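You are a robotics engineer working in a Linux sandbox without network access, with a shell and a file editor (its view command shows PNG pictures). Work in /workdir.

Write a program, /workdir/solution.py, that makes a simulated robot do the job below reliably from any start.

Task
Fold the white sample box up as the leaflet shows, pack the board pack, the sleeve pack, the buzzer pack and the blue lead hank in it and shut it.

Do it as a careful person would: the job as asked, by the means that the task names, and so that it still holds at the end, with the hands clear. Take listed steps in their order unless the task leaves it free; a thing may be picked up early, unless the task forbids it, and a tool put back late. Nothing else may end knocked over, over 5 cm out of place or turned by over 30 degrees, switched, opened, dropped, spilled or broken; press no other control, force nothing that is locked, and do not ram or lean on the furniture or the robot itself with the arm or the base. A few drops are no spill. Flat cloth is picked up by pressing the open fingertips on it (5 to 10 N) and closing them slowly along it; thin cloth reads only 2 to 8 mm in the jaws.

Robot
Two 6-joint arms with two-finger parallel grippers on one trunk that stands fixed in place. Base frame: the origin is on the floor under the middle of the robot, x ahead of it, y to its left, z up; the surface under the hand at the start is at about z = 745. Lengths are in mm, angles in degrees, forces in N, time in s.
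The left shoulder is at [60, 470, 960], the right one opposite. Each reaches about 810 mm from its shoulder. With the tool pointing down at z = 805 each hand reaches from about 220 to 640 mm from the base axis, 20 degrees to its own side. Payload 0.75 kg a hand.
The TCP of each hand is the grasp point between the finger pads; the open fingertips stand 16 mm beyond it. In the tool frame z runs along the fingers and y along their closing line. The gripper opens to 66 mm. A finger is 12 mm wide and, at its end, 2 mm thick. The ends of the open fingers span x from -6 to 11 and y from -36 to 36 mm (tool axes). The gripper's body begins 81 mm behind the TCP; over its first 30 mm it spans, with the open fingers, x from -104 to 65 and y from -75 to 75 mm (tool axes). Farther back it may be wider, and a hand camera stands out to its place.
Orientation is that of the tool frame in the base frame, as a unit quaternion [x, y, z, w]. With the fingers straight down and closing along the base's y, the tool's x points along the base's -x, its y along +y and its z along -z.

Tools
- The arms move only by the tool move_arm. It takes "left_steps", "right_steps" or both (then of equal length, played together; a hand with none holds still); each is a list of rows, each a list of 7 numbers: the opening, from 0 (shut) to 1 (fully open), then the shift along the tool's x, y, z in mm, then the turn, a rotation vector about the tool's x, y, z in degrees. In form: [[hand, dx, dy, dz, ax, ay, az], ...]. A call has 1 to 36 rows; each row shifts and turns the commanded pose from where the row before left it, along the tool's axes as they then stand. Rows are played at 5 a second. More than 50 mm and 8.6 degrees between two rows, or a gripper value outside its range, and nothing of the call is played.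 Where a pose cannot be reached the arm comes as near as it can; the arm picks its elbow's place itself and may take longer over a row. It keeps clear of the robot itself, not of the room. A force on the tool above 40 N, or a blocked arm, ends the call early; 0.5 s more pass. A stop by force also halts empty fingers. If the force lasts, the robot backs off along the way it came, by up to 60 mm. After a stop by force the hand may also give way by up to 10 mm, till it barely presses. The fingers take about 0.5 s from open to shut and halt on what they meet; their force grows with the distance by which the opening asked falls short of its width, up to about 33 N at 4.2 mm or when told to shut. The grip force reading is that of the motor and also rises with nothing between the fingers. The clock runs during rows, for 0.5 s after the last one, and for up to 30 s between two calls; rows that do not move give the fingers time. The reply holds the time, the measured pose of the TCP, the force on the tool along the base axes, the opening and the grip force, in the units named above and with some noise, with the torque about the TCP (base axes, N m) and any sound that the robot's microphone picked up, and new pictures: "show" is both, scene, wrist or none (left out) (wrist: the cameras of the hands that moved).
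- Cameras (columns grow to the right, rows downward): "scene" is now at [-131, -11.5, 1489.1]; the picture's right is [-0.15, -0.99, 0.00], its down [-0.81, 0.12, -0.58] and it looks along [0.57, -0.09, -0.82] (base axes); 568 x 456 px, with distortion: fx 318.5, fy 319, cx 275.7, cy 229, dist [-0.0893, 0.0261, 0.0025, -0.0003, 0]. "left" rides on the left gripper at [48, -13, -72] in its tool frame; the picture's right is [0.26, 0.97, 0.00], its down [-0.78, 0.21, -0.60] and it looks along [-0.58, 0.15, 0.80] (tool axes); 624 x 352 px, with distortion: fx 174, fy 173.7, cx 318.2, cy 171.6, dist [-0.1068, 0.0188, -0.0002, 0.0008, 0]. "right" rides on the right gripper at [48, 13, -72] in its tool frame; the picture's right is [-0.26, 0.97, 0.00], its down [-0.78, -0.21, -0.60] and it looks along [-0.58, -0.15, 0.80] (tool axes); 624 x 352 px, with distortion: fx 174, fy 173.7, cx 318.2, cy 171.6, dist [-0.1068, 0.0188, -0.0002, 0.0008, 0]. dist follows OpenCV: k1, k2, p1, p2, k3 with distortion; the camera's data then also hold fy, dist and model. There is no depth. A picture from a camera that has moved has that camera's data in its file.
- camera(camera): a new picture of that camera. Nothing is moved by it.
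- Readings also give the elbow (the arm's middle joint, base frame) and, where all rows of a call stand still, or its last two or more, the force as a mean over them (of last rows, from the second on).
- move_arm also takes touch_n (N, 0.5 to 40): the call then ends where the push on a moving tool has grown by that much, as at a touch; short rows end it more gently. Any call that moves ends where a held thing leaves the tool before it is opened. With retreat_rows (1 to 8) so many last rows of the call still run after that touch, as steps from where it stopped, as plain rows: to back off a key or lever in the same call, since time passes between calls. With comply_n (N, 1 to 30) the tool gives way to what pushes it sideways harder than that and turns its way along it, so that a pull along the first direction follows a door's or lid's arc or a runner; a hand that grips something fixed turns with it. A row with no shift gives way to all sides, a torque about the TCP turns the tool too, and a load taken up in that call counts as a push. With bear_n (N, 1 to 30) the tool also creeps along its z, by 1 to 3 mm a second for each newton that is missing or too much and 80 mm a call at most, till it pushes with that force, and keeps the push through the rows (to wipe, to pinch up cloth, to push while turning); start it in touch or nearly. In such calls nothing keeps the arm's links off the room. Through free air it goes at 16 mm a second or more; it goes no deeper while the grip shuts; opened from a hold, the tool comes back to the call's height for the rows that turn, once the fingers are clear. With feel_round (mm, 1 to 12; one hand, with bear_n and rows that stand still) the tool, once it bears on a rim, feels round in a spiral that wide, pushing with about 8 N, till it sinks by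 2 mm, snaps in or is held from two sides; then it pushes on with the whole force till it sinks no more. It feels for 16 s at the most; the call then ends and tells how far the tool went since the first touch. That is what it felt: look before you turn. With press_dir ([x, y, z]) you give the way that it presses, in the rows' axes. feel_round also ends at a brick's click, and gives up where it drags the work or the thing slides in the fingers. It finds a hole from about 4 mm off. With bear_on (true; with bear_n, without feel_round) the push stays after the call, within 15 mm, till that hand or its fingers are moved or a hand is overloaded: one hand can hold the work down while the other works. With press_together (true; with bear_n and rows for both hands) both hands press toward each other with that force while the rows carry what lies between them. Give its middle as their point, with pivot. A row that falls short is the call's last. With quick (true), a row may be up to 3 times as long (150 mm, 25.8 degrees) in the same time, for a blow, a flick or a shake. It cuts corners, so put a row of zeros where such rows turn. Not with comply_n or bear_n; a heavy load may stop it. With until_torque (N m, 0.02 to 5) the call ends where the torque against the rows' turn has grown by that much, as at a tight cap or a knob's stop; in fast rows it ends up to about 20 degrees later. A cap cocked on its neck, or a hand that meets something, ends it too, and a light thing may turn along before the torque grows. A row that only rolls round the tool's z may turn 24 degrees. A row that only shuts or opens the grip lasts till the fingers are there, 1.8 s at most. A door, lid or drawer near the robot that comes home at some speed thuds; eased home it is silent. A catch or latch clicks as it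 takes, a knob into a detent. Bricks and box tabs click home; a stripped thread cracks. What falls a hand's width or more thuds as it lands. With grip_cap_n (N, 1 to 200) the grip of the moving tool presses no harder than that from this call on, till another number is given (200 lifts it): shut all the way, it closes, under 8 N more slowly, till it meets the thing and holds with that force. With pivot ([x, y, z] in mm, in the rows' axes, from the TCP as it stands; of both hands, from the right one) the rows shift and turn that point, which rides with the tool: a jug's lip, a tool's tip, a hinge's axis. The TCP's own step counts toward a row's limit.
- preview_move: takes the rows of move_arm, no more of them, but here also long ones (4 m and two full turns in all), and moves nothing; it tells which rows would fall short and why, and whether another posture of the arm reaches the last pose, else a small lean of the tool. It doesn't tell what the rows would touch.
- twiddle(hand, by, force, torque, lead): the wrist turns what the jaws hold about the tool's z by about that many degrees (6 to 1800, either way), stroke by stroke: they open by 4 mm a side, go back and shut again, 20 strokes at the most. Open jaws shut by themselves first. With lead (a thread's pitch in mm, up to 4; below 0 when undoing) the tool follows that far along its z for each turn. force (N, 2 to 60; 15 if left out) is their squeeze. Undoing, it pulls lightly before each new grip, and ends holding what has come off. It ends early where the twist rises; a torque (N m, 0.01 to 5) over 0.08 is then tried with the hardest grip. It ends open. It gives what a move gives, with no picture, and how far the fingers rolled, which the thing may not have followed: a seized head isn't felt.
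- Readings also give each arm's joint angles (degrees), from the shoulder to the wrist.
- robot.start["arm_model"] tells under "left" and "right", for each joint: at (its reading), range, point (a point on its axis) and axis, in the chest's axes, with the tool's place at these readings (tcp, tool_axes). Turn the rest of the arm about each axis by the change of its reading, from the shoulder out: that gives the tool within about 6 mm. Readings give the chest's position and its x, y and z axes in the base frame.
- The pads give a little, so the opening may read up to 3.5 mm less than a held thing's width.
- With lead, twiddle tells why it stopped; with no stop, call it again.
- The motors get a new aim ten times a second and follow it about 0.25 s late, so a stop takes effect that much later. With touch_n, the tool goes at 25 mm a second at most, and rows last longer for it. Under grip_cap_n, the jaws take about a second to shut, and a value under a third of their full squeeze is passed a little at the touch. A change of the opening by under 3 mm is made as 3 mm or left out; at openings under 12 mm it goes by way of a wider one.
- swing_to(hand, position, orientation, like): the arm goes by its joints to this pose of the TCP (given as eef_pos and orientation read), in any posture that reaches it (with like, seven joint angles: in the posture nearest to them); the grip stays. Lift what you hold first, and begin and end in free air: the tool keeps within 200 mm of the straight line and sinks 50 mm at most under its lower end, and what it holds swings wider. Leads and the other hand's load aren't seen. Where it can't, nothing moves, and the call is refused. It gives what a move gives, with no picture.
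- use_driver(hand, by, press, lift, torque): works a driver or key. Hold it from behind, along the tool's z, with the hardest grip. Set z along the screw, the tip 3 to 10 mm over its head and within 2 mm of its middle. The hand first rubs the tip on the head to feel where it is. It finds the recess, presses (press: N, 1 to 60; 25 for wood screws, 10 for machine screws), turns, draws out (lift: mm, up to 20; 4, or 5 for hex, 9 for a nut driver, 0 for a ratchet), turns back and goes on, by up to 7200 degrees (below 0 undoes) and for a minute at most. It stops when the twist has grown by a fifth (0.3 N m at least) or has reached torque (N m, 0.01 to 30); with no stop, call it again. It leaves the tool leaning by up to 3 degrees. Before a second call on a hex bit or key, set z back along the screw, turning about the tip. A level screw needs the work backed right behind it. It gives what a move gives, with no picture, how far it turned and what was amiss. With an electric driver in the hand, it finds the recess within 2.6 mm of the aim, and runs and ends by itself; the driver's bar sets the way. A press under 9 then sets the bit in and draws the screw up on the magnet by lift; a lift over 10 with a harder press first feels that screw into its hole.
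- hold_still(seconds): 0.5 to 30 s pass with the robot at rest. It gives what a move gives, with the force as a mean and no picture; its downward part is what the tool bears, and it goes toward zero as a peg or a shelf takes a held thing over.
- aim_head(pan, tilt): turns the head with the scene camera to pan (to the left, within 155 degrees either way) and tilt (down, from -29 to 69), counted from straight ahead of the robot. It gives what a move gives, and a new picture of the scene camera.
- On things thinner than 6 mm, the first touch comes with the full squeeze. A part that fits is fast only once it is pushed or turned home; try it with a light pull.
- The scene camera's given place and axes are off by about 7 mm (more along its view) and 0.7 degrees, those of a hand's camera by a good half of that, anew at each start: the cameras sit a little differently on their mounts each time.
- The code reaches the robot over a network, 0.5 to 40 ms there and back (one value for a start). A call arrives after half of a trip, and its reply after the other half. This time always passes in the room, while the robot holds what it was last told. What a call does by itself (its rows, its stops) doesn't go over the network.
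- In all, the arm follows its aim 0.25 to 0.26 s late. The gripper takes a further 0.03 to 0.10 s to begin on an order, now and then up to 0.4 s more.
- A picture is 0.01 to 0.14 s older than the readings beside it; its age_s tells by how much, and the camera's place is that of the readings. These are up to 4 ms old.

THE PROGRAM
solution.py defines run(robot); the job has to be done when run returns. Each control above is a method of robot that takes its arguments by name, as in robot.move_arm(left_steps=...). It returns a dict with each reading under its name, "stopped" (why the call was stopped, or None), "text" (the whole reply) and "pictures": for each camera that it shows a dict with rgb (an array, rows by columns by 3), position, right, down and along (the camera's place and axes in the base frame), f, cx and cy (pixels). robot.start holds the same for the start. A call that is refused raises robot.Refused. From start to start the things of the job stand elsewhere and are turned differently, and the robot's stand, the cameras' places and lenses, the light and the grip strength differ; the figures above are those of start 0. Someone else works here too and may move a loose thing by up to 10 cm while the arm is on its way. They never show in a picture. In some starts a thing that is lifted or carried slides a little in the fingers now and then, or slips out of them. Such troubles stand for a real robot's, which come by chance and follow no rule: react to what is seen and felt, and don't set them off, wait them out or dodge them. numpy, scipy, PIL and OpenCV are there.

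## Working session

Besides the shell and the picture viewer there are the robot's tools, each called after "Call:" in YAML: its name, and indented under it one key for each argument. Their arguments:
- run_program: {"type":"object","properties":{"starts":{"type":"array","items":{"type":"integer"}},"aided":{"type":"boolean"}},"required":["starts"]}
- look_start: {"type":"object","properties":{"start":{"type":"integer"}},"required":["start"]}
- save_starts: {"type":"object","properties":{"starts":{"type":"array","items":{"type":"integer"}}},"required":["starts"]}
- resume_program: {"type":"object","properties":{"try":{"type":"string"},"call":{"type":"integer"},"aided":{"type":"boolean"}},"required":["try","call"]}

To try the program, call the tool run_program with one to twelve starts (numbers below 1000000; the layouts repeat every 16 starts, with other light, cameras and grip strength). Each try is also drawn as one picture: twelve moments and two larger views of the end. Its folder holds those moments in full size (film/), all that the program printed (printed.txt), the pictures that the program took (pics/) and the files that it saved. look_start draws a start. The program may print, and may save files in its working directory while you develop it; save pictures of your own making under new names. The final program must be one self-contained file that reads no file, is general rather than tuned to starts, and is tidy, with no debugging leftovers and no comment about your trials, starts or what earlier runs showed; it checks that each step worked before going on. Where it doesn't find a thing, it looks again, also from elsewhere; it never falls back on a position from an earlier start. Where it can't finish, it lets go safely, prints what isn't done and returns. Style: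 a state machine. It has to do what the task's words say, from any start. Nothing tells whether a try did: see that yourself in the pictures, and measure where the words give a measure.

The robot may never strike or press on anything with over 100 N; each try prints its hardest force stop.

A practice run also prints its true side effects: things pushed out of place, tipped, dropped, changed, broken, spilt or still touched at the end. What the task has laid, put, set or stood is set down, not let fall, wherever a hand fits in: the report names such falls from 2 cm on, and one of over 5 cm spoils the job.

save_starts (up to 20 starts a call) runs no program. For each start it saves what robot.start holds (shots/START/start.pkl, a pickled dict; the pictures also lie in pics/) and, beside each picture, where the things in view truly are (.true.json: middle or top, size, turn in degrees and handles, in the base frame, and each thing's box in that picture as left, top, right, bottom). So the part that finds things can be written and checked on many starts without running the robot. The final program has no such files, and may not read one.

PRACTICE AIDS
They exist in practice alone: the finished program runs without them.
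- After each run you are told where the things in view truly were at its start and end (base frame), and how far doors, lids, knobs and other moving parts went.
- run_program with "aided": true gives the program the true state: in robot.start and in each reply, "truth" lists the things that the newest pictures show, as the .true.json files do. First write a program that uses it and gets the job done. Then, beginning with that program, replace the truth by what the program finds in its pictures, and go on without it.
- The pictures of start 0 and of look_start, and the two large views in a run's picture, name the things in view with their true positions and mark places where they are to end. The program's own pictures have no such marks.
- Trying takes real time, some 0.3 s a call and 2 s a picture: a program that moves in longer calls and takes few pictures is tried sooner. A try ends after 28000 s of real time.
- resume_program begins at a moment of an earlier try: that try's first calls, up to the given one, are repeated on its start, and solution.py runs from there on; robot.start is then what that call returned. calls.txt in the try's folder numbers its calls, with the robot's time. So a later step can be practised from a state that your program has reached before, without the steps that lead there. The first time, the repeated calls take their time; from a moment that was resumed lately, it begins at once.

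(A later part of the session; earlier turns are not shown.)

Call:
run_program:
  starts: [28,25,18,27,29,30,31,39]
  aided: true

```text
start 28: the program ran to its end; ended at 1011 s after 420 calls; force stops 1, the hardest at 40 N; side effects: none; picture: runs/059_start28/film.png
truly, at the start (base frame, mm): white sample box middle [400.0, 238.0, 746.0], turned -30.0 degrees; board pack middle [374.0, -273.0, 755.0], turned -55.0 degrees; white sample box inside top [401.0, 239.0, 748.0], turned -30.0 degrees; sleeve pack middle [303.0, -136.0, 754.0], turned 107.0 degrees; buzzer pack middle [630.0, -166.0, 754.0], turned 74.0 degrees; blue lead hank middle [383.0, -21.0, 755.0], turned 103.0 degrees; white sample box front wall middle [347.0, 147.0, 746.0], turned to -0.0 degrees (shut 90.0, open 0.0); white sample box wall top middle [332.0, 122.0, 746.0], turned to -0.0 degrees (shut 90.0, open 0.0); white sample box inner wall middle [318.0, 98.0, 746.0], turned to -0.0 degrees (shut 90.0, open 0.0); white sample box left front ear middle [250.0, 204.0, 746.0], turned to -0.0 degrees (shut 90.0, open 0.0); white sample box left side middle [303.0, 294.0, 746.0], turned to -0.0 degrees (shut 90.0, open 0.0); white sample box right front ear middle [444.0, 90.0, 746.0], turned to -0.0 degrees (shut 90.0, open 0.0); white sample box right side middle [497.0, 181.0, 746.0], turned to 0.0 degrees (shut 90.0, open 0.0); white sample box back wall middle [453.0, 328.0, 746.0], turned to -0.0 degrees (shut 90.0, open 0.0); white sample box left back ear middle [356.0, 384.0, 746.0], turned to 0.0 degrees (shut 90.0, open 0.0); white sample box right back ear middle [549.0, 271.0, 746.0], turned to 0.0 degrees (shut 90.0, open 0.0)
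truly, at the end (base frame, mm): white sample box inside top [382.0, -30.0, 748.0], turned 0.0 degrees; white sample box wall top middle [382.0, -108.0, 798.0], turned to 76.3 degrees (shut 90.0, open 0.0); white sample box front wall middle [382.0, -111.0, 772.0], turned to 89.6 degrees (shut 90.0, open 0.0); white sample box inner wall middle [382.0, -104.0, 774.0], turned to 102.7 degrees (shut 90.0, open 0.0); white sample box back wall middle [382.0, 48.0, 772.0], turned to 87.6 degrees (shut 90.0, open 0.0); white sample box left side middle [295.0, -33.0, 772.0], turned to 89.7 degrees (shut 90.0, open 0.0)
truly, parts that move: white sample box front wall turns from 90 (shut) to 0 (open) degrees: -0 at the start, -3.1 to 90 on the way, 89.6 at the end; white sample box wall top turns from 90 (shut) to 0 (open) degrees: -0 at the start, -0.2 to 87.5 on the way, 76.3 at the end; white sample box inner wall turns from 90 (shut) to 0 (open) degrees: -0 at the start, -0.1 to 111.3 on the way, 102.7 at the end; white sample box left front ear turns from 90 (shut) to 0 (open) degrees: -0 at the start, -51.1 to 140.6 on the way, 89.6 at the end; white sample box left side turns from 90 (shut) to 0 (open) degrees: -0 at the start, -0 to 152.4 on the way, 89.7 at the end; white sample box right front ear turns from 90 (shut) to 0 (open) degrees: -0 at the start, -36.5 to 148 on the way, 89.6 at the end; white sample box right side turns from 90 (shut) to 0 (open) degrees: 0 at the start, 0 to 148.7 on the way, 89.7 at the end; white sample box back wall turns from 90 (shut) to 0 (open) degrees: -0 at the start, -1.1 to 90.5 on the way, 87.6 at the end
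plan ears.fold_ear.2.60 back.back.5.50 fill.set_down.1.50 shut.shut.6.80
TROUBLE in sides call 80: a move ended early: stopped in row 4 (left hand): the force on the tool passed its limit at 40 N (the readings are from after the stop); the commanded pose is now the measured one [1260, 1247, 1162, 813, 807]
TROUBLE in ears call 134: FAULT fold_ear.2 [1411, 1396, 813]
TROUBLE in back call 232: the left arm does not reach [ 391.   72. 1019.] [1514, 1331, 1312, 813, 736]
TROUBLE in fill call 309: FAULT set_down.1 [1642, 1615, 1064, 813]
TROUBLE in shut call 388: FAULT shut.6 [1678, 813]
ended at finished t 1011 calls 420 real 618

start 25: the program ran to its end; ended at 949 s after 400 calls; force stops 0; side effects: board pack was let fall 5 cm into its place; picture: runs/059_start25/film.png
truly, at the start (base frame, mm): white sample box middle [397.0, 111.0, 746.0], turned 10.0 degrees; board pack middle [413.0, -224.0, 755.0], turned -66.0 degrees; white sample box inside top [397.0, 112.0, 748.0], turned 10.0 degrees; sleeve pack middle [294.0, -170.0, 754.0], turned -55.0 degrees; buzzer pack middle [607.0, -235.0, 754.0], turned 80.0 degrees; blue lead hank middle [438.0, -137.0, 755.0], turned 149.0 degrees; white sample box left front ear middle [306.0, -13.0, 746.0], turned to -0.0 degrees (shut 90.0, open 0.0); white sample box left side middle [287.0, 90.0, 746.0], turned to -0.0 degrees (shut 90.0, open 0.0); white sample box front wall middle [416.0, 8.0, 746.0], turned to -0.0 degrees (shut 90.0, open 0.0); white sample box inner wall middle [426.0, -49.0, 746.0], turned to -0.0 degrees (shut 90.0, open 0.0); white sample box wall top middle [421.0, -21.0, 746.0], turned to -0.0 degrees (shut 90.0, open 0.0); white sample box left back ear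 middle [268.0, 193.0, 746.0], turned to 0.0 degrees (shut 90.0, open 0.0); white sample box back wall middle [378.0, 214.0, 746.0], turned to -0.0 degrees (shut 90.0, open 0.0); white sample box right front ear middle [526.0, 28.0, 746.0], turned to -0.0 degrees (shut 90.0, open 0.0); white sample box right side middle [507.0, 131.0, 746.0], turned to -0.0 degrees (shut 90.0, open 0.0); small label carton middle [775.0, -290.0, 795.0], turned -89.0 degrees
truly, at the end (base frame, mm): white sample box middle [377.0, -14.0, 746.0], turned 0.0 degrees; white sample box inside top [377.0, -13.0, 748.0], turned 0.0 degrees; white sample box wall top middle [377.0, -90.0, 798.0], turned to 76.7 degrees (shut 90.0, open 0.0); white sample box front wall middle [377.0, -94.0, 772.0], turned to 89.6 degrees (shut 90.0, open 0.0); white sample box inner wall middle [377.0, -87.0, 774.0], turned to 102.3 degrees (shut 90.0, open 0.0); white sample box lid flap middle [377.0, -82.0, 773.0], turned to 85.9 degrees (shut 90.0, open 0.0); white sample box back wall middle [376.0, 66.0, 772.0], turned to 87.6 degrees (shut 90.0, open 0.0)
truly, parts that move: white sample box left front ear turns from 90 (shut) to 0 (open) degrees: -0 at the start, -51.3 to 142.1 on the way, 89.6 at the end; white sample box left side turns from 90 (shut) to 0 (open) degrees: -0 at the start, -0 to 154.2 on the way, 89.5 at the end; white sample box front wall turns from 90 (shut) to 0 (open) degrees: -0 at the start, -3.8 to 90.5 on the way, 89.6 at the end; white sample box inner wall turns from 90 (shut) to 0 (open) degrees: -0 at the start, -0 to 111.2 on the way, 102.3 at the end; white sample box wall top turns from 90 (shut) to 0 (open) degrees: -0 at the start, -0.2 to 88.8 on the way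, 76.7 at the end; white sample box left back ear turns from 90 (shut) to 0 (open) degrees: 0 at the start, -51.7 to 144.3 on the way, 89.4 at the end; white sample box back wall turns from 90 (shut) to 0 (open) degrees: -0 at the start, -1.4 to 90.5 on the way, 87.6 at the end; white sample box right front ear turns from 90 (shut) to 0 (open) degrees: -0 at the start, -52.4 to 148.6 on the way, 89.6 at the end
plan front.front.4.50 back.back.4.50 fill.hover.1.97d shut.shut.5.70
TROUBLE in front call 166: FAULT front.4 [1433, 813]
TROUBLE in back call 222: FAULT back.4 [1520]
TROUBLE in fill call 298: FAULT hover.1 [1642, 1612, 1057, 813]
TROUBLE in shut call 368: FAULT shut.5 [1674, 813]
ended at finished t 949 calls 400 real 603

start 18: the program ran to its end; ended at 996 s after 420 calls; force stops 0; side effects: none; picture: runs/059_start18/film.png
truly, at the start (base frame, mm): white sample box middle [463.0, 227.0, 746.0], turned 8.0 degrees; board pack middle [607.0, -44.0, 755.0], turned -72.0 degrees; white sample box inside top [463.0, 229.0, 748.0], turned 8.0 degrees; sleeve pack middle [318.0, -6.0, 754.0], turned -167.0 degrees; buzzer pack middle [394.0, -221.0, 754.0], turned 146.0 degrees; blue lead hank middle [426.0, -139.0, 755.0], turned -144.0 degrees; white sample box left side middle [352.0, 211.0, 746.0], turned to 0.0 degrees (shut 90.0, open 0.0); white sample box left front ear middle [366.0, 107.0, 746.0], turned to -0.0 degrees (shut 90.0, open 0.0); white sample box front wall middle [477.0, 123.0, 746.0], turned to -0.0 degrees (shut 90.0, open 0.0); white sample box wall top middle [481.0, 94.0, 746.0], turned to -0.0 degrees (shut 90.0, open 0.0); white sample box left back ear middle [338.0, 315.0, 746.0], turned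 to 0.0 degrees (shut 90.0, open 0.0); white sample box inner wall middle [485.0, 66.0, 746.0], turned to -0.0 degrees (shut 90.0, open 0.0); white sample box back wall middle [448.0, 331.0, 746.0], turned to -0.0 degrees (shut 90.0, open 0.0); white sample box right side middle [574.0, 242.0, 746.0], turned to 0.0 degrees (shut 90.0, open 0.0); white sample box right front ear middle [588.0, 138.0, 746.0], turned to -0.0 degrees (shut 90.0, open 0.0); white sample box left lid wing middle [334.0, 418.0, 746.0], turned to 0.0 degrees (shut 90.0, open 0.0)
truly, at the end (base frame, mm): white sample box inside top [384.0, -18.0, 748.0], turned 0.0 degrees; white sample box wall top middle [384.0, -96.0, 798.0], turned to 78.8 degrees (shut 90.0, open 0.0); white sample box front wall middle [384.0, -99.0, 772.0], turned to 89.6 degrees (shut 90.0, open 0.0); white sample box inner wall middle [384.0, -92.0, 774.0], turned to 100.3 degrees (shut 90.0, open 0.0); white sample box lid flap middle [384.0, -88.0, 772.0], turned to 85.5 degrees (shut 90.0, open 0.0); white sample box back wall middle [385.0, 60.0, 772.0], turned to 87.6 degrees (shut 90.0, open 0.0)
truly, parts that move: white sample box left side turns from 90 (shut) to 0 (open) degrees: 0 at the start, 0 to 155.1 on the way, 90.1 at the end; white sample box left front ear turns from 90 (shut) to 0 (open) degrees: -0 at the start, -59.9 to 140.5 on the way, 89.6 at the end; white sample box front wall turns from 90 (shut) to 0 (open) degrees: -0 at the start, -3.8 to 90.5 on the way, 89.6 at the end; white sample box wall top turns from 90 (shut) to 0 (open) degrees: -0 at the start, -0.2 to 84.9 on the way, 78.8 at the end; white sample box left back ear turns from 90 (shut) to 0 (open) degrees: 0 at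 the start, -59.9 to 145.1 on the way, 89.5 at the end; white sample box inner wall turns from 90 (shut) to 0 (open) degrees: -0 at the start, -0.1 to 110.1 on the way, 100.3 at the end; white sample box back wall turns from 90 (shut) to 0 (open) degrees: -0 at the start, -0.6 to 90.5 on the way, 87.6 at the end; white sample box right side turns from 90 (shut) to 0 (open) degrees: 0 at the start, 0 to 152.7 on the way, 89.8 at the end
plan roll.roll.3.90 wings.fold_wing.4.85 flap.flap.4.90 shut.shut.8.30
TROUBLE in roll call 197: FAULT roll.3 [1464, 813]
TROUBLE in wings call 256: FAULT fold_wing.4 [1566, 1552, 813]
TROUBLE in flap call 302: FAULT flap.4 [1582, 813]
TROUBLE in shut call 381: FAULT shut.8 [1682, 813]
ended at finished t 996 calls 420 real 619

start 27: the program ran to its end; ended at 755 s after 340 calls; force stops 0; side effects: kit box front is still touched; kit box roll is still touched; kit box inner is still touched; kit box left side is still touched; picture: runs/059_start27/film.png
truly, at the start (base frame, mm): white sample box middle [311.0, 161.0, 746.0], turned -6.0 degrees; board pack middle [300.0, -140.0, 755.0], turned -152.0 degrees; white sample box inside top [311.0, 163.0, 748.0], turned -6.0 degrees; sleeve pack middle [296.0, -253.0, 754.0], turned -88.0 degrees; buzzer pack middle [500.0, -17.0, 754.0], turned 178.0 degrees; blue lead hank middle [473.0, -139.0, 755.0], turned -177.0 degrees; white sample box back wall middle [322.0, 265.0, 746.0], turned to -0.0 degrees (shut 90.0, open 0.0); white sample box front wall middle [300.0, 57.0, 746.0], turned to -0.0 degrees (shut 90.0, open 0.0); white sample box right side middle [422.0, 149.0, 746.0], turned to -0.0 degrees (shut 90.0, open 0.0); white sample box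 left side middle [199.0, 173.0, 746.0], turned to -0.0 degrees (shut 90.0, open 0.0); white sample box wall top middle [297.0, 28.0, 746.0], turned to -0.0 degrees (shut 90.0, open 0.0); white sample box right back ear middle [433.0, 253.0, 746.0], turned to 0.0 degrees (shut 90.0, open 0.0); white sample box inner wall middle [294.0, 0.0, 746.0], turned to -0.0 degrees (shut 90.0, open 0.0); white sample box right front ear middle [411.0, 45.0, 746.0], turned to -0.0 degrees (shut 90.0, open 0.0); white sample box left back ear middle [210.0, 277.0, 746.0], turned to 0.0 degrees (shut 90.0, open 0.0); white sample box left front ear middle [188.0, 69.0, 746.0], turned to -0.0 degrees (shut 90.0, open 0.0)
truly, at the end (base frame, mm): white sample box middle [367.0, 3.0, 779.0], turned -2.0 degrees; board pack middle [365.0, -324.0, 755.0], turned 180.0 degrees; white sample box inside top [367.0, 5.0, 779.0], turned -2.0 degrees; sleeve pack middle [296.0, -253.0, 754.0], turned -88.0 degrees; buzzer pack middle [295.0, -379.0, 754.0], turned 179.0 degrees; blue lead hank middle [397.0, -230.0, 755.0], turned 179.0 degrees; white sample box inner wall middle [358.0, -69.0, 852.0], turned to 106.6 degrees (shut 90.0, open 0.0); white sample box front wall middle [360.0, -83.0, 826.0], turned to 47.8 degrees (shut 90.0, open 0.0); white sample box wall top middle [358.0, -94.0, 853.0], turned to 16.1 degrees (shut 90.0, open 0.0); white sample box left side middle [280.0, 13.0, 795.0], turned to 92.0 degrees (shut 90.0, open 0.0); white sample box left back ear middle [313.0, 85.0, 773.0], turned to 87.7 degrees (shut 90.0, open 0.0); white sample box left front ear middle [305.0, -61.0, 820.0], turned to 88.5 degrees (shut 90.0, open 0.0); white sample box back wall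 middle [372.0, 104.0, 754.0], turned to 18.0 degrees (shut 90.0, open 0.0); white sample box right side middle [451.0, 8.0, 811.0], turned to 90.4 degrees (shut 90.0, open 0.0); white sample box right back ear middle [427.0, 82.0, 784.0], turned to 87.0 degrees (shut 90.0, open 0.0); white sample box left lid wing middle [274.0, 209.0, 748.0], turned to 2.7 degrees (shut 90.0, open 0.0)
truly, parts that move: white sample box back wall turns from 90 (shut) to 0 (open) degrees: -0 at the start, -0.9 to 18.1 on the way, 18 at the end; white sample box front wall turns from 90 (shut) to 0 (open) degrees: -0 at the start, -2.8 to 84.4 on the way, 47.8 at the end; white sample box right side turns from 90 (shut) to 0 (open) degrees: -0 at the start, -0 to 151.7 on the way, 90.4 at the end; white sample box left side turns from 90 (shut) to 0 (open) degrees: -0 at the start, -0 to 154.1 on the way, 92 at the end; white sample box wall top turns from 90 (shut) to 0 (open) degrees: -0 at the start, -0.2 to 90.2 on the way, 16.1 at the end; white sample box right back ear turns from 90 (shut) to 0 (open) degrees: 0 at the start, -48.2 to 147.6 on the way, 87 at the end; white sample box inner wall turns from 90 (shut) to 0 (open) degrees: -0 at the start, -0.1 to 111.1 on the way, 106.6 at the end; white sample box right front ear turns from 90 (shut) to 0 (open) degrees: -0 at the start, -48.2 to 147.7 on the way, 88.3 at the end
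plan roll.roll.4.60 back.back.6.50 fill.hover.3.75d shut.shut.9.70
TROUBLE in roll call 202: FAULT roll.4 [1469, 813]
TROUBLE in roll call 229: the box is not seen [1471, 1483, 1419, 895]
TROUBLE in lock call 259: the box is not seen [1491, 909, 895]
TROUBLE in roll call 283: a move ended early: stopped in row 5 (right hand): the held thing left the tool; the commanded pose is now the measured one [1469, 813, 807]
TROUBLE in roll call 309: the inner wall does not stay down [1471, 1484]
ended at roll t 755 calls 340 real 500

start 29: the program ran to its end; ended at 891 s after 418 calls; force stops 0; side effects: kit sleeves was dropped, not set down; sleeve pack was let fall 6 cm into its place; picture: runs/059_start29/film.png
truly, at the start (base frame, mm): white sample box middle [486.0, 340.0, 746.0], turned 13.0 degrees; board pack middle [460.0, -228.0, 755.0], turned 62.0 degrees; white sample box inside top [486.0, 341.0, 748.0], turned 13.0 degrees; sleeve pack middle [437.0, 85.0, 754.0], turned 168.0 degrees; buzzer pack middle [609.0, -79.0, 754.0], turned 88.0 degrees; blue lead hank middle [470.0, -88.0, 755.0], turned -127.0 degrees; white sample box left front ear middle [401.0, 212.0, 746.0], turned to -0.0 degrees (shut 90.0, open 0.0); white sample box left side middle [377.0, 314.0, 746.0], turned to 0.0 degrees (shut 90.0, open 0.0); white sample box wall top middle [517.0, 210.0, 746.0], turned to -0.0 degrees (shut 90.0, open 0.0); white sample box inner wall middle [523.0, 182.0, 746.0], turned to -0.0 degrees (shut 90.0, open 0.0); white sample box front wall middle [510.0, 238.0, 746.0], turned to -0.0 degrees (shut 90.0, open 0.0); white sample box left back ear middle [353.0, 416.0, 746.0], turned to 0.0 degrees (shut 90.0, open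 0.0); white sample box right front ear middle [619.0, 263.0, 746.0], turned to -0.0 degrees (shut 90.0, open 0.0); white sample box back wall middle [462.0, 442.0, 746.0], turned to -0.0 degrees (shut 90.0, open 0.0); white sample box right side middle [595.0, 366.0, 746.0], turned to -0.0 degrees (shut 90.0, open 0.0)
truly, at the end (base frame, mm): 
truly, parts that move: white sample box left front ear turns from 90 (shut) to 0 (open) degrees: -0 at the start, -32.9 to 140.7 on the way, 89.7 at the end; white sample box left side turns from 90 (shut) to 0 (open) degrees: 0 at the start, 0 to 149.5 on the way, 89.6 at the end; white sample box wall top turns from 90 (shut) to 0 (open) degrees: -0 at the start, -0.2 to 90.9 on the way, 75.6 at the end; white sample box inner wall turns from 90 (shut) to 0 (open) degrees: -0 at the start, -0 to 110.9 on the way, 103.4 at the end; white sample box front wall turns from 90 (shut) to 0 (open) degrees: -0 at the start, -3 to 90.4 on the way, 89.6 at the end; white sample box left back ear turns from 90 (shut) to 0 (open) degrees: 0 at the start, -33.4 to 143.7 on the way, 85.5 at the end; white sample box right front ear turns from 90 (shut) to 0 (open) degrees: -0 at the start, -44 to 148.4 on the way, 89.6 at the end; white sample box back wall turns from 90 (shut) to 0 (open) degrees: -0 at the start, -1.4 to 43.4 on the way, 29.3 at the end
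plan roll.roll.2.70 wings.fold_wing.4.50 fill.hover.2.60d shut.shut.7.50
TROUBLE in roll call 194: FAULT roll.2 [1463, 813]
TROUBLE in wings call 254: FAULT fold_wing.4 [1566, 1552, 813]
TROUBLE in flap call 300: the left arm does not reach [399. 138. 983.] [1584, 1312, 813, 736]
TROUBLE in fill call 342: FAULT hover.2 [1642, 1612, 1057, 813]
TROUBLE in fill call 355: the right arm does not reach [458. -19. 845.] [1636, 1625, 816, 771, 736]
TROUBLE in fill call 368: the right arm does not reach [458. -19. 845.] [1636, 1625, 816, 771, 736]
TROUBLE in fill call 381: the right arm does not reach [458. -19. 845.] [1636, 1625, 816, 771, 736]
TROUBLE in fill call 394: the right arm does not reach [458. -19. 845.] [1636, 1625, 816, 771, 736]
TROUBLE in fill call 407: the right arm does not reach [458. -19. 845.] [1636, 1625, 816, 771, 736]
ended at fill t 891 calls 418 real 554

start 30: the program ran to its end; ended at 982 s after 424 calls; force stops 1, the hardest at 40 N; side effects: none; picture: runs/059_start30/film.png
truly, at the start (base frame, mm): white sample box middle [408.0, 213.0, 746.0], turned 19.0 degrees; board pack middle [346.0, -65.0, 755.0], turned 40.0 degrees; white sample box inside top [407.0, 214.0, 748.0], turned 19.0 degrees; sleeve pack middle [315.0, -219.0, 754.0], turned 60.0 degrees; buzzer pack middle [470.0, -30.0, 754.0], turned -132.0 degrees; blue lead hank middle [409.0, -230.0, 755.0], turned -105.0 degrees; white sample box left front ear middle [336.0, 77.0, 746.0], turned to -0.0 degrees (shut 90.0, open 0.0); white sample box left side middle [301.0, 176.0, 746.0], turned to -0.0 degrees (shut 90.0, open 0.0); white sample box front wall middle [441.0, 113.0, 746.0], turned to -0.0 degrees (shut 90.0, open 0.0); white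 sample box wall top middle [451.0, 86.0, 746.0], turned to -0.0 degrees (shut 90.0, open 0.0); white sample box inner wall middle [460.0, 59.0, 746.0], turned to -0.0 degrees (shut 90.0, open 0.0); white sample box left back ear middle [268.0, 275.0, 746.0], turned to 0.0 degrees (shut 90.0, open 0.0); white sample box back wall middle [374.0, 312.0, 746.0], turned to -0.0 degrees (shut 90.0, open 0.0); white sample box right front ear middle [548.0, 149.0, 746.0], turned to -0.0 degrees (shut 90.0, open 0.0); white sample box right side middle [514.0, 249.0, 746.0], turned to -0.0 degrees (shut 90.0, open 0.0); small label carton middle [725.0, -240.0, 795.0], turned -89.0 degrees
truly, at the end (base frame, mm): white sample box inside top [382.0, -13.0, 748.0], turned -2.0 degrees; white sample box wall top middle [379.0, -90.0, 798.0], turned to 75.8 degrees (shut 90.0, open 0.0); white sample box front wall middle [379.0, -94.0, 772.0], turned to 89.6 degrees (shut 90.0, open 0.0); white sample box inner wall middle [379.0, -87.0, 774.0], turned to 103.2 degrees (shut 90.0, open 0.0); white sample box back wall middle [385.0, 66.0, 772.0], turned to 87.6 degrees (shut 90.0, open 0.0); leaflet middle [666.0, 284.0, 878.0], turned -83.0 degrees
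truly, parts that move: white sample box left front ear turns from 90 (shut) to 0 (open) degrees: -0 at the start, -53.8 to 142.4 on the way, 89.6 at the end; white sample box left side turns from 90 (shut) to 0 (open) degrees: -0 at the start, -0 to 153.2 on the way, 89.6 at the end; white sample box front wall turns from 90 (shut) to 0 (open) degrees: -0 at the start, -2.3 to 90.3 on the way, 89.6 at the end; white sample box wall top turns from 90 (shut) to 0 (open) degrees: -0 at the start, -0.2 to 88.6 on the way, 75.8 at the end; white sample box inner wall turns from 90 (shut) to 0 (open) degrees: -0 at the start, -0 to 110.9 on the way, 103.2 at the end; white sample box left back ear turns from 90 (shut) to 0 (open) degrees: 0 at the start, -53.8 to 144.1 on the way, 89.4 at the end; white sample box back wall turns from 90 (shut) to 0 (open) degrees: -0 at the start, -0.9 to 90.5 on the way, 87.6 at the end; white sample box right front ear turns from 90 (shut) to 0 (open) degrees: -0 at the start, -44.8 to 149.2 on the way, 89.6 at the end
plan front.front.6.30 wings.fold_wing.9.80 fill.hover.1.25d shut.shut.10.70
TROUBLE in sides call 68: a move ended early: stopped in row 5 (left hand): the force on the tool passed its limit at 40 N (the readings are from after the stop); the commanded pose is now the measured one [1260, 1245, 1170, 813, 807]
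TROUBLE in front call 182: FAULT front.6 [1438, 813]
TROUBLE in wings call 255: FAULT fold_wing.9 [1566, 1552, 813]
TROUBLE in fill call 305: FAULT hover.1 [1642, 1612, 1057, 813]
TROUBLE in shut call 392: FAULT shut.10 [1686, 813]
ended at finished t 982 calls 424 real 613

start 31: the program ran to its end; ended at 685 s after 302 calls; force stops 1, the hardest at 46 N; side effects: none; picture: runs/059_start31/film.png
truly, at the start (base frame, mm): white sample box middle [452.0, 112.0, 746.0], turned 4.0 degrees; board pack middle [315.0, -329.0, 755.0], turned 121.0 degrees; white sample box inside top [452.0, 114.0, 748.0], turned 4.0 degrees; sleeve pack middle [332.0, -136.0, 754.0], turned 131.0 degrees; buzzer pack middle [436.0, -151.0, 754.0], turned -129.0 degrees; blue lead hank middle [548.0, -141.0, 755.0], turned 2.0 degrees; white sample box left front ear middle [347.0, 1.0, 746.0], turned to -0.0 degrees (shut 90.0, open 0.0); white sample box left side middle [340.0, 105.0, 746.0], turned to 0.0 degrees (shut 90.0, open 0.0); white sample box front wall middle [459.0, 8.0, 746.0], turned to -0.0 degrees (shut 90.0, open 0.0); white sample box wall top middle [461.0, -21.0, 746.0], turned to -0.0 degrees (shut 90.0, open 0.0); white sample box inner wall middle [462.0, -49.0, 746.0], turned to -0.0 degrees (shut 90.0, open 0.0); white sample box left back ear middle [334.0, 209.0, 746.0], turned to 0.0 degrees (shut 90.0, open 0.0); white sample box back wall middle [446.0, 217.0, 746.0], turned to -0.0 degrees (shut 90.0, open 0.0); white sample box right front ear middle [571.0, 15.0, 746.0], turned to -0.0 degrees (shut 90.0, open 0.0); white sample box right side middle [564.0, 120.0, 746.0], turned to 0.0 degrees (shut 90.0, open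 0.0); white sample box left lid wing middle [338.0, 313.0, 746.0], turned to 0.0 degrees (shut 90.0, open 0.0)
truly, at the end (base frame, mm): white sample box middle [382.0, 17.0, 747.0], turned -1.0 degrees; board pack middle [315.0, -329.0, 755.0], turned 121.0 degrees; white sample box inside top [382.0, 19.0, 748.0], turned -1.0 degrees; sleeve pack middle [396.0, -278.0, 754.0], turned -179.0 degrees; buzzer pack middle [312.0, -233.0, 754.0], turned -179.0 degrees; blue lead hank middle [404.0, -373.0, 755.0], turned 1.0 degrees; white sample box lid flap middle [386.0, 316.0, 747.0], turned to 0.2 degrees (shut 90.0, open 0.0); white sample box left lid wing middle [283.0, 226.0, 747.0], turned to 1.2 degrees (shut 90.0, open 0.0); white sample box lid middle [385.0, 221.0, 746.0], turned to 0.2 degrees (shut 90.0, open 0.0); white sample box right lid wing middle [486.0, 223.0, 747.0], turned to 0.2 degrees (shut 90.0, open 0.0); white sample box inner wall middle [381.0, -86.0, 816.0], turned to 0.3 degrees (shut 90.0, open 0.0); white sample box wall top middle [380.0, -94.0, 789.0], turned to 55.1 degrees (shut 90.0, open 0.0); white sample box left back ear middle [324.0, 95.0, 773.0], turned to 86.2 degrees (shut 90.0, open 0.0); white sample box back wall middle [383.0, 122.0, 747.0], turned to -0.3 degrees (shut 90.0, open 0.0); white sample box front wall middle [381.0, -79.0, 766.0], turned to 50.2 degrees (shut 90.0, open 0.0); white sample box left front ear middle [323.0, -60.0, 773.0], turned to 86.3 degrees (shut 90.0, open 0.0)
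truly, parts that move: white sample box left front ear turns from 90 (shut) to 0 (open) degrees: -0 at the start, -54 to 140.8 on the way, 86.3 at the end; white sample box left side turns from 90 (shut) to 0 (open) degrees: 0 at the start, 0 to 153.3 on the way, 88.9 at the end; white sample box front wall turns from 90 (shut) to 0 (open) degrees: -0 at the start, -3.4 to 90.5 on the way, 50.2 at the end; white sample box wall top turns from 90 (shut) to 0 (open) degrees: -0 at the start, -0.2 to 99.5 on the way, 55.1 at the end; white sample box inner wall turns from 90 (shut) to 0 (open) degrees: -0 at the start, -0 to 13 on the way, 0.3 at the end; white sample box left back ear turns from 90 (shut) to 0 (open) degrees: 0 at the start, -54 to 145.1 on the way, 86.2 at the end; white sample box back wall turns from 90 (shut) to 0 (open) degrees: -0 at the start, -1.4 to 14.5 on the way, -0.3 at the end; white sample box right front ear turns from 90 (shut) to 0 (open) degrees: -0 at the start, -53 to 148.8 on the way, 88.6 at the end
plan roll.roll.3.60 flap.flap.4.50 fill.hover.4.97d shut.shut.8.70
TROUBLE in roll call 181: FAULT roll.3 [1464, 813]
TROUBLE in roll call 195: the box is not seen [1449, 1281, 909, 895]
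TROUBLE in roll call 218: a move ended early: stopped in row 3 (right hand): the force on the tool passed its limit at 46 N (the readings are from after the stop); the commanded pose is now the measured one [1470, 813, 807]
TROUBLE in roll call 244: the box is not seen [1471, 1483, 1419, 895]
TROUBLE in roll call 265: a move ended early: stopped in row 6 (right hand): the held thing left the tool; the commanded pose is now the measured one [1469, 813, 807]
TROUBLE in roll call 291: the box is not seen [1471, 1483, 1419, 895]
ended at roll t 685 calls 302 real 438

start 39: the program ran to its end; ended at 983 s after 406 calls; force stops 0; side effects: none; picture: runs/059_start39/film.png
truly, at the start (base frame, mm): white sample box middle [449.0, 90.0, 746.0], turned -29.0 degrees; board pack middle [575.0, -375.0, 755.0], turned 55.0 degrees; white sample box inside top [450.0, 92.0, 748.0], turned -29.0 degrees; sleeve pack middle [345.0, -306.0, 754.0], turned 106.0 degrees; buzzer pack middle [543.0, -116.0, 754.0], turned 150.0 degrees; blue lead hank middle [551.0, -270.0, 755.0], turned -45.0 degrees; white sample box left front ear middle [300.0, 54.0, 746.0], turned to -0.0 degrees (shut 90.0, open 0.0); white sample box front wall middle [398.0, -1.0, 746.0], turned to -0.0 degrees (shut 90.0, open 0.0); white sample box wall top middle [384.0, -26.0, 746.0], turned to -0.0 degrees (shut 90.0, open 0.0); white sample box left side middle [351.0, 145.0, 746.0], turned to -0.0 degrees (shut 90.0, open 0.0); white sample box inner wall middle [370.0, -51.0, 746.0], turned to -0.0 degrees (shut 90.0, open 0.0); white sample box right front ear middle [495.0, -56.0, 746.0], turned to -0.0 degrees (shut 90.0, open 0.0); white sample box right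 side middle [547.0, 35.0, 746.0], turned to 0.0 degrees (shut 90.0, open 0.0); white sample box left back ear middle [403.0, 236.0, 746.0], turned to 0.0 degrees (shut 90.0, open 0.0); white sample box back wall middle [501.0, 181.0, 746.0], turned to -0.0 degrees (shut 90.0, open 0.0); white sample box right back ear middle [598.0, 126.0, 746.0], turned to 0.0 degrees (shut 90.0, open 0.0)
truly, at the end (base frame, mm): white sample box inside top [380.0, -13.0, 748.0], turned -1.0 degrees; white sample box wall top middle [379.0, -91.0, 798.0], turned to 76.6 degrees (shut 90.0, open 0.0); white sample box front wall middle [379.0, -94.0, 772.0], turned to 89.6 degrees (shut 90.0, open 0.0); white sample box inner wall middle [379.0, -87.0, 774.0], turned to 102.3 degrees (shut 90.0, open 0.0); white sample box back wall middle [380.0, 66.0, 772.0], turned to 87.6 degrees (shut 90.0, open 0.0)
truly, parts that move: white sample box left front ear turns from 90 (shut) to 0 (open) degrees: -0 at the start, -42 to 141 on the way, 89.6 at the end; white sample box front wall turns from 90 (shut) to 0 (open) degrees: -0 at the start, -8.6 to 90.2 on the way, 89.6 at the end; white sample box wall top turns from 90 (shut) to 0 (open) degrees: -0 at the start, -0.2 to 88.7 on the way, 76.6 at the end; white sample box left side turns from 90 (shut) to 0 (open) degrees: -0 at the start, -0 to 151.7 on the way, 89.8 at the end; white sample box inner wall turns from 90 (shut) to 0 (open) degrees: -0 at the start, -0.1 to 110.4 on the way, 102.3 at the end; white sample box right front ear turns from 90 (shut) to 0 (open) degrees: -0 at the start, -44.6 to 147 on the way, 89.6 at the end; white sample box right side turns from 90 (shut) to 0 (open) degrees: 0 at the start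, 0 to 150.7 on the way, 89.8 at the end; white sample box left back ear turns from 90 (shut) to 0 (open) degrees: 0 at the start, -42.5 to 146.3 on the way, 89.5 at the end
plan ears.fold_ear.6.90 front.front.5.60 back.back.4.85 shut.shut.5.30
TROUBLE in ears call 139: FAULT fold_ear.6 [1411, 1396, 813]
TROUBLE in front call 195: FAULT front.5 [1434]
TROUBLE in back call 252: FAULT back.4 [1520]
TROUBLE in shut call 374: FAULT shut.5 [1674, 813]
ended at finished t 983 calls 406 real 611
```

```bash
cd /workdir && cat > dev/lg.sh <<'E'
#!/bin/bash
# lg.sh RUN from to [width]
awk -v a=$2 -v b=$3 '{ if (match($0,/^\[[0-9]+\]/)) n=substr($0,2,RLENGTH-2)+0; if (n>=a && n<=b) print }' $(ls -d /workdir/runs/$1* | tail -1)/log.txt | grep -v "peek\|park:\|let_go\|^==" | tr -s ' ' | cut -c1-${4:-140}
E
chmod +x dev/lg.sh; dev/lg.sh 059_start25 292 322 120 | sed 's/ fw=.*//'; dev/lg.sh 059_start29 292 301 150
```

```text
[292] pick:1030 r [ 36. -209.3 86.1] lag [-0.6 -0.2 -0.9] o 66.0 F 15
 board on_table 0.61 at [ 414. -221.] 117 err [1. 3.] 3 tilt 0 z 755.0
[294] grasp:1010 r [ 37. -211.1 37.3] lag [-0.5 1.1 -1.2] o 66.0 F 5 fw?=90 top=77 in=102 bw=34 lid?=23 flap=54 lw=88 rw
[295] grasp:1011 r [ 37.2 -210.6 3.3] lag [-0.8 0.6 0.9] o 66.0 F 6 fw?=90 top=77 in=102 bw=34 lid?=23 flap=54 lw=88 rw?
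[296] grasp:1013 r [ 36.3 -210.8 1.5] lag [0.1 0.8 2.6] o 41.2 F 9 fw?=90 top=77 in=102 bw=34 lid?=23 flap=54 lw=88 rw?=
[297] hover:1057 r [37.2 32.2 69. ] lag [ 0.8 -2.2 0.8] o 41.1 F 29 fw?=90 top=77 in=102 bw=34 lid=23 flap?=54 lw?=88 rw
[298] hover:1057 r [37. 33.5 65.3] lag [ 1. -3.5 4.5] o 0.3 F 13 fw?=90 top=77 in=102 bw=34 lid=23 flap?=54 lw?=88 rw=87
TROUBLE in fill call 298: FAULT hover.1 [1642, 1612, 1057, 813]
[308] step:1731 SEE scene (213, 13) [375.2 -12.8 -0.1] err [-1.2 1.9 0.2]
[310] bring:1316 SEE scene (211, 14) [375.2 -13.1 -0.1] err [-1.1 1.5 0.2]
[312] fallen_in:1625 r [50.3 -5.5 99.3] lag [-0.3 0.5 0.7] o 66.0 F 29
[313] find_inside:957 SEE right (78, 1) [376.5 -13. -0.2] err [0.1 1.8 0.4]
 board in_box 0.73 at [417. 21.5] 0 err [0. 1.5] 2 tilt 0 z 758.0
[314] pick:1030 r [42.6 33.9 89.2] lag [-2.2 0.7 -1.1] o 66.0 F 27
[315] find_inside:957 SEE right (87, 0) [377. -13.5 -0.2] err [0.6 1.3 0.4]
 board in_box 0.69 at [416. 21.] 0 err [-1. 1.] 2 tilt 0 z 758.0
[316] grasp:1010 r [40.5 35.9 64.9] lag [-1.6 -1.2 2. ] o 54.0 F 7
[317] grasp:1011 r [39. 35.5 9.5] lag [-0.1 -0.9 -0.6] o 54.0 F 7
[318] grasp:1013 r [38.8 35.3 8.3] lag [ 0.1 -0.7 0.6] o 41.8 F 7
[319] hover:1057 r [37.3 29.3 64.9] lag [0.7 0.7 1.1] o 41.7 F 34
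[320] stow:1613 SEE right (82, 15) [376.9 -13.4 -0. ] err [0.7 1.6 0.7]
[321] set_down:1064 r [37.1 30.4 15.1] lag [ 0.9 -0.4 -0.1] o 41.7 F 6
[322] set_down:1065 r [38.9 29. 3.2] lag [-0. 0.6 -0.2] o 41.7 F 11
[292] fold_wing:1556 SEE scene (137, 3) [392.6 32.8 -4. ] err [ 1.6 3.5 -1. ] fw=90/90 top=79/77 in=101/103 bw=45/43 lid=30/27 rbe=87/88 rfe=88/90 rw=
[294] carry:934 r [ -7.3 -80.5 22.9] lag [-1.9 -0.5 -1. ] o 8.4 F 22 fw=90 top=77 in=103 bw?=43 lid=27 flap=-2 lw=86 rw?=88
[295] flap:1573 SEE scene (119, 4) [389.5 31.6 -5.3] err [ 2.3 2.9 -1. ] fw=90/90 top=79/77 in=101/103 bw=45/43 lid=30/27 flap=-1/-2 rbe=87/88 rfe=88/
[296] flap:1577 l [ -0.6 173.7 246.3] lag [0.6 0.4 1.1] o 65.9 F 10 fw=90 top=77 in=103 bw?=43 lid=27 flap=-2 lw?=86 rw=88
[297] flap:1578 l [ -0.1 161.8 199.9] lag [ 0.1 -1.6 -0.5] o 65.9 F 7 fw=90 top=77 in=103 bw?=43 lid=27 flap=-2 lw=86 rw=88
[298] flap:1580 l [ -0.5 161.1 197.5] lag [ 0.5 -0.9 1.8] o 1.9 F 5 fw=90 top=77 in=103 bw?=43 lid=27 flap=1 lw=86 rw=88
[299] flap:1582 l [ -0.2 213.7 131.3] lag [ 0.2 -0.2 -1.6] o 1.9 F 20 fw=90 top=76 in=104 bw=12 lid=38 flap=105 lw=86 rw=88
[300] flap:1582 l [ 1.4 140.8 196.4] lag [-1.4 1.2 -0.9] o 1.9 F 3 fw=90 top=76 in=104 bw?=12 lid=36 flap=52 lw=86 rw=88
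TROUBLE in flap call 300: the left arm does not reach [399. 138. 983.] [1584, 1312, 813, 736]
```

```bash
cd /workdir && ls && ls dev && wc -l src/* && cat src/a_base.py
```

```text
__pycache__
build.py
dev
dry.py
mont.py
pics
runs
shots
show.py
solution.py
src
src_old
start0
v
__pycache__
arm.py
calib.py
cam.py
dryrun.py
ed.py
ev.py
exp20.py
exp23.py
exp25.py
exp31.py
exp37.py
exp38.py
fit1.py
fit2.py
fit3.py
forces.py
gs.py
h.py
h_old.py
inb.py
jumps.py
kin.py
lg.sh
margins.py
obs2.pkl
ops.py
ov.py
pk.py
pk2.py
pk_tb.py
plot.py
stat1.py
stub.py
t1.py
t10.py
t11.py
t12.py
t13.py
t14.py
t15.py
t2.py
t3.py
t4.py
t5.py
t6.py
t7.py
t8.py
t9.py
tb.py
views.pkl
vis.py
  117 src/a_base.py
  492 src/b_model.py
  220 src/c_motion.py
  252 src/d_bench.py
  620 src/e_job.py
    5 src/head.txt
   44 src/z_run.py
 1750 total
import contextlib
import copy
from collections import Counter, namedtuple

import numpy as np
import cv2
from scipy.ndimage import map_coordinates
from scipy.spatial.transform import Rotation

rad, deg, norm = np.radians, np.degrees, np.linalg.norm
TABLE = 745.0


class Trouble(Exception):
    """A step did not come off."""


# ---------------------------------------------------------------- geometry

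def V(*a):
    return np.array(a, float)


EX, EY, EZ = np.eye(3)


def unit(v):
    return np.asarray(v, float) / norm(v)


def turn(v):
    """Rotation matrix of a rotation vector."""
    return cv2.Rodrigues(np.asarray(v, float))[0]


def rotvec(R):
    return Rotation.from_matrix(R).as_rotvec()


def ry(a):
    c, s = np.cos(a), np.sin(a)
    return np.array([[c, 0, s], [0, 1, 0], [-s, 0, c]])


def rz(a):
    c, s = np.cos(a), np.sin(a)
    return np.array([[c, -s, 0], [s, c, 0], [0, 0, 1]])


def wrap(a):
    return (a + np.pi) % (2 * np.pi) - np.pi


def tool(z, x=None, y=None):
    """Tool axes with the fingers along z and the x or y axis as near as may be to the one given."""
    z = unit(z)
    x = unit(np.cross(y, z)) if x is None else unit(V(*x) - z * (z @ x))
    return np.c_[x, np.cross(z, x), z]


DOWN = tool(-EZ, x=-EX)

# ---------------------------------------------------------------- arm kinematics

SIDE = {'left': 1, 'right': -1}
UPPER, CRANK, FORE, HAND = np.hypot(300, 60), np.arctan2(60, 300), 300.0, 199.7
LOW = rad([-173, -102, 6, -172, -103, -172])
HIGH = rad([173, 68, 170, 172, 124, 172])


def shoulder(hand):
    return V(60, 470 * SIDE[hand], 960)


def chain(hand, q):
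    """TCP, tool axes, and a point and the direction of each joint's axis."""
    s, o = SIDE[hand], shoulder(hand)
    R0 = rz(-s * q[0])
    elbow = o + (R0 @ ry(q[1] + CRANK))[:, 2] * UPPER
    R1 = R0 @ ry(q[1] + q[2])
    wrist = elbow + R1[:, 2] * FORE
    R2 = R1 @ rz(-s * q[3])
    R = R2 @ ry(q[4]) @ rz(-s * q[5])
    points = np.array([o, o, elbow, wrist, wrist, wrist])
    axes = np.array([-s * EZ, R0[:, 1], R0[:, 1], -s * R1[:, 2], R2[:, 1], -s * R[:, 2]])
    return wrist + R[:, 2] * HAND, R, points, axes


def forward(hand, q):
    return chain(hand, q)[:2]


def inverse(hand, p, R, near=None):
    """The joint angles for a pose (nearest to `near`, else with the wrist bent down), or None if it is too far off."""
    s = SIDE[hand]
    w = p - R[:, 2] * HAND - shoulder(hand)
    r = np.hypot(w[0], w[1])
    d = np.hypot(r, w[2])
    if not 50 < d < UPPER + FORE - 0.5:
        return None
    az, slope = np.arctan2(w[1], w[0]), np.arctan2(r, w[2])
    q1 = slope - np.arccos((UPPER ** 2 + d * d - FORE ** 2) / (2 * UPPER * d)) - CRANK
    q2 = slope + np.arccos((FORE ** 2 + d * d - UPPER ** 2) / (2 * FORE * d)) - q1
    M = (rz(az) @ ry(q1 + q2)).T @ R
    q4 = np.arccos(np.clip(M[2, 2], -1, 1))
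    q3, q5 = np.arctan2(M[1, 2], M[0, 2]), np.arctan2(M[2, 1], -M[2, 0])
    both = [V(-s * az, q1, q2, wrap(-s * q3 + k * np.pi), (1 - 2 * k) * q4, wrap(-s * q5 + k * np.pi))
            for k in (0, 1)]
    return both[0] if near is None else min(both, key=lambda q: np.abs(q - near).sum())


def read_joints(reply, hand):
    q = rad(np.delete(np.array(reply[hand + '_joint angles'], float), 2))
    R = Rotation.from_quat(reply[hand + '_orientation']).as_matrix()
    finer = inverse(hand, V(*reply[hand + '_eef_pos']), R, q)
    return finer if finer is not None and np.abs(finer - q).max() < rad(0.3) else q
```

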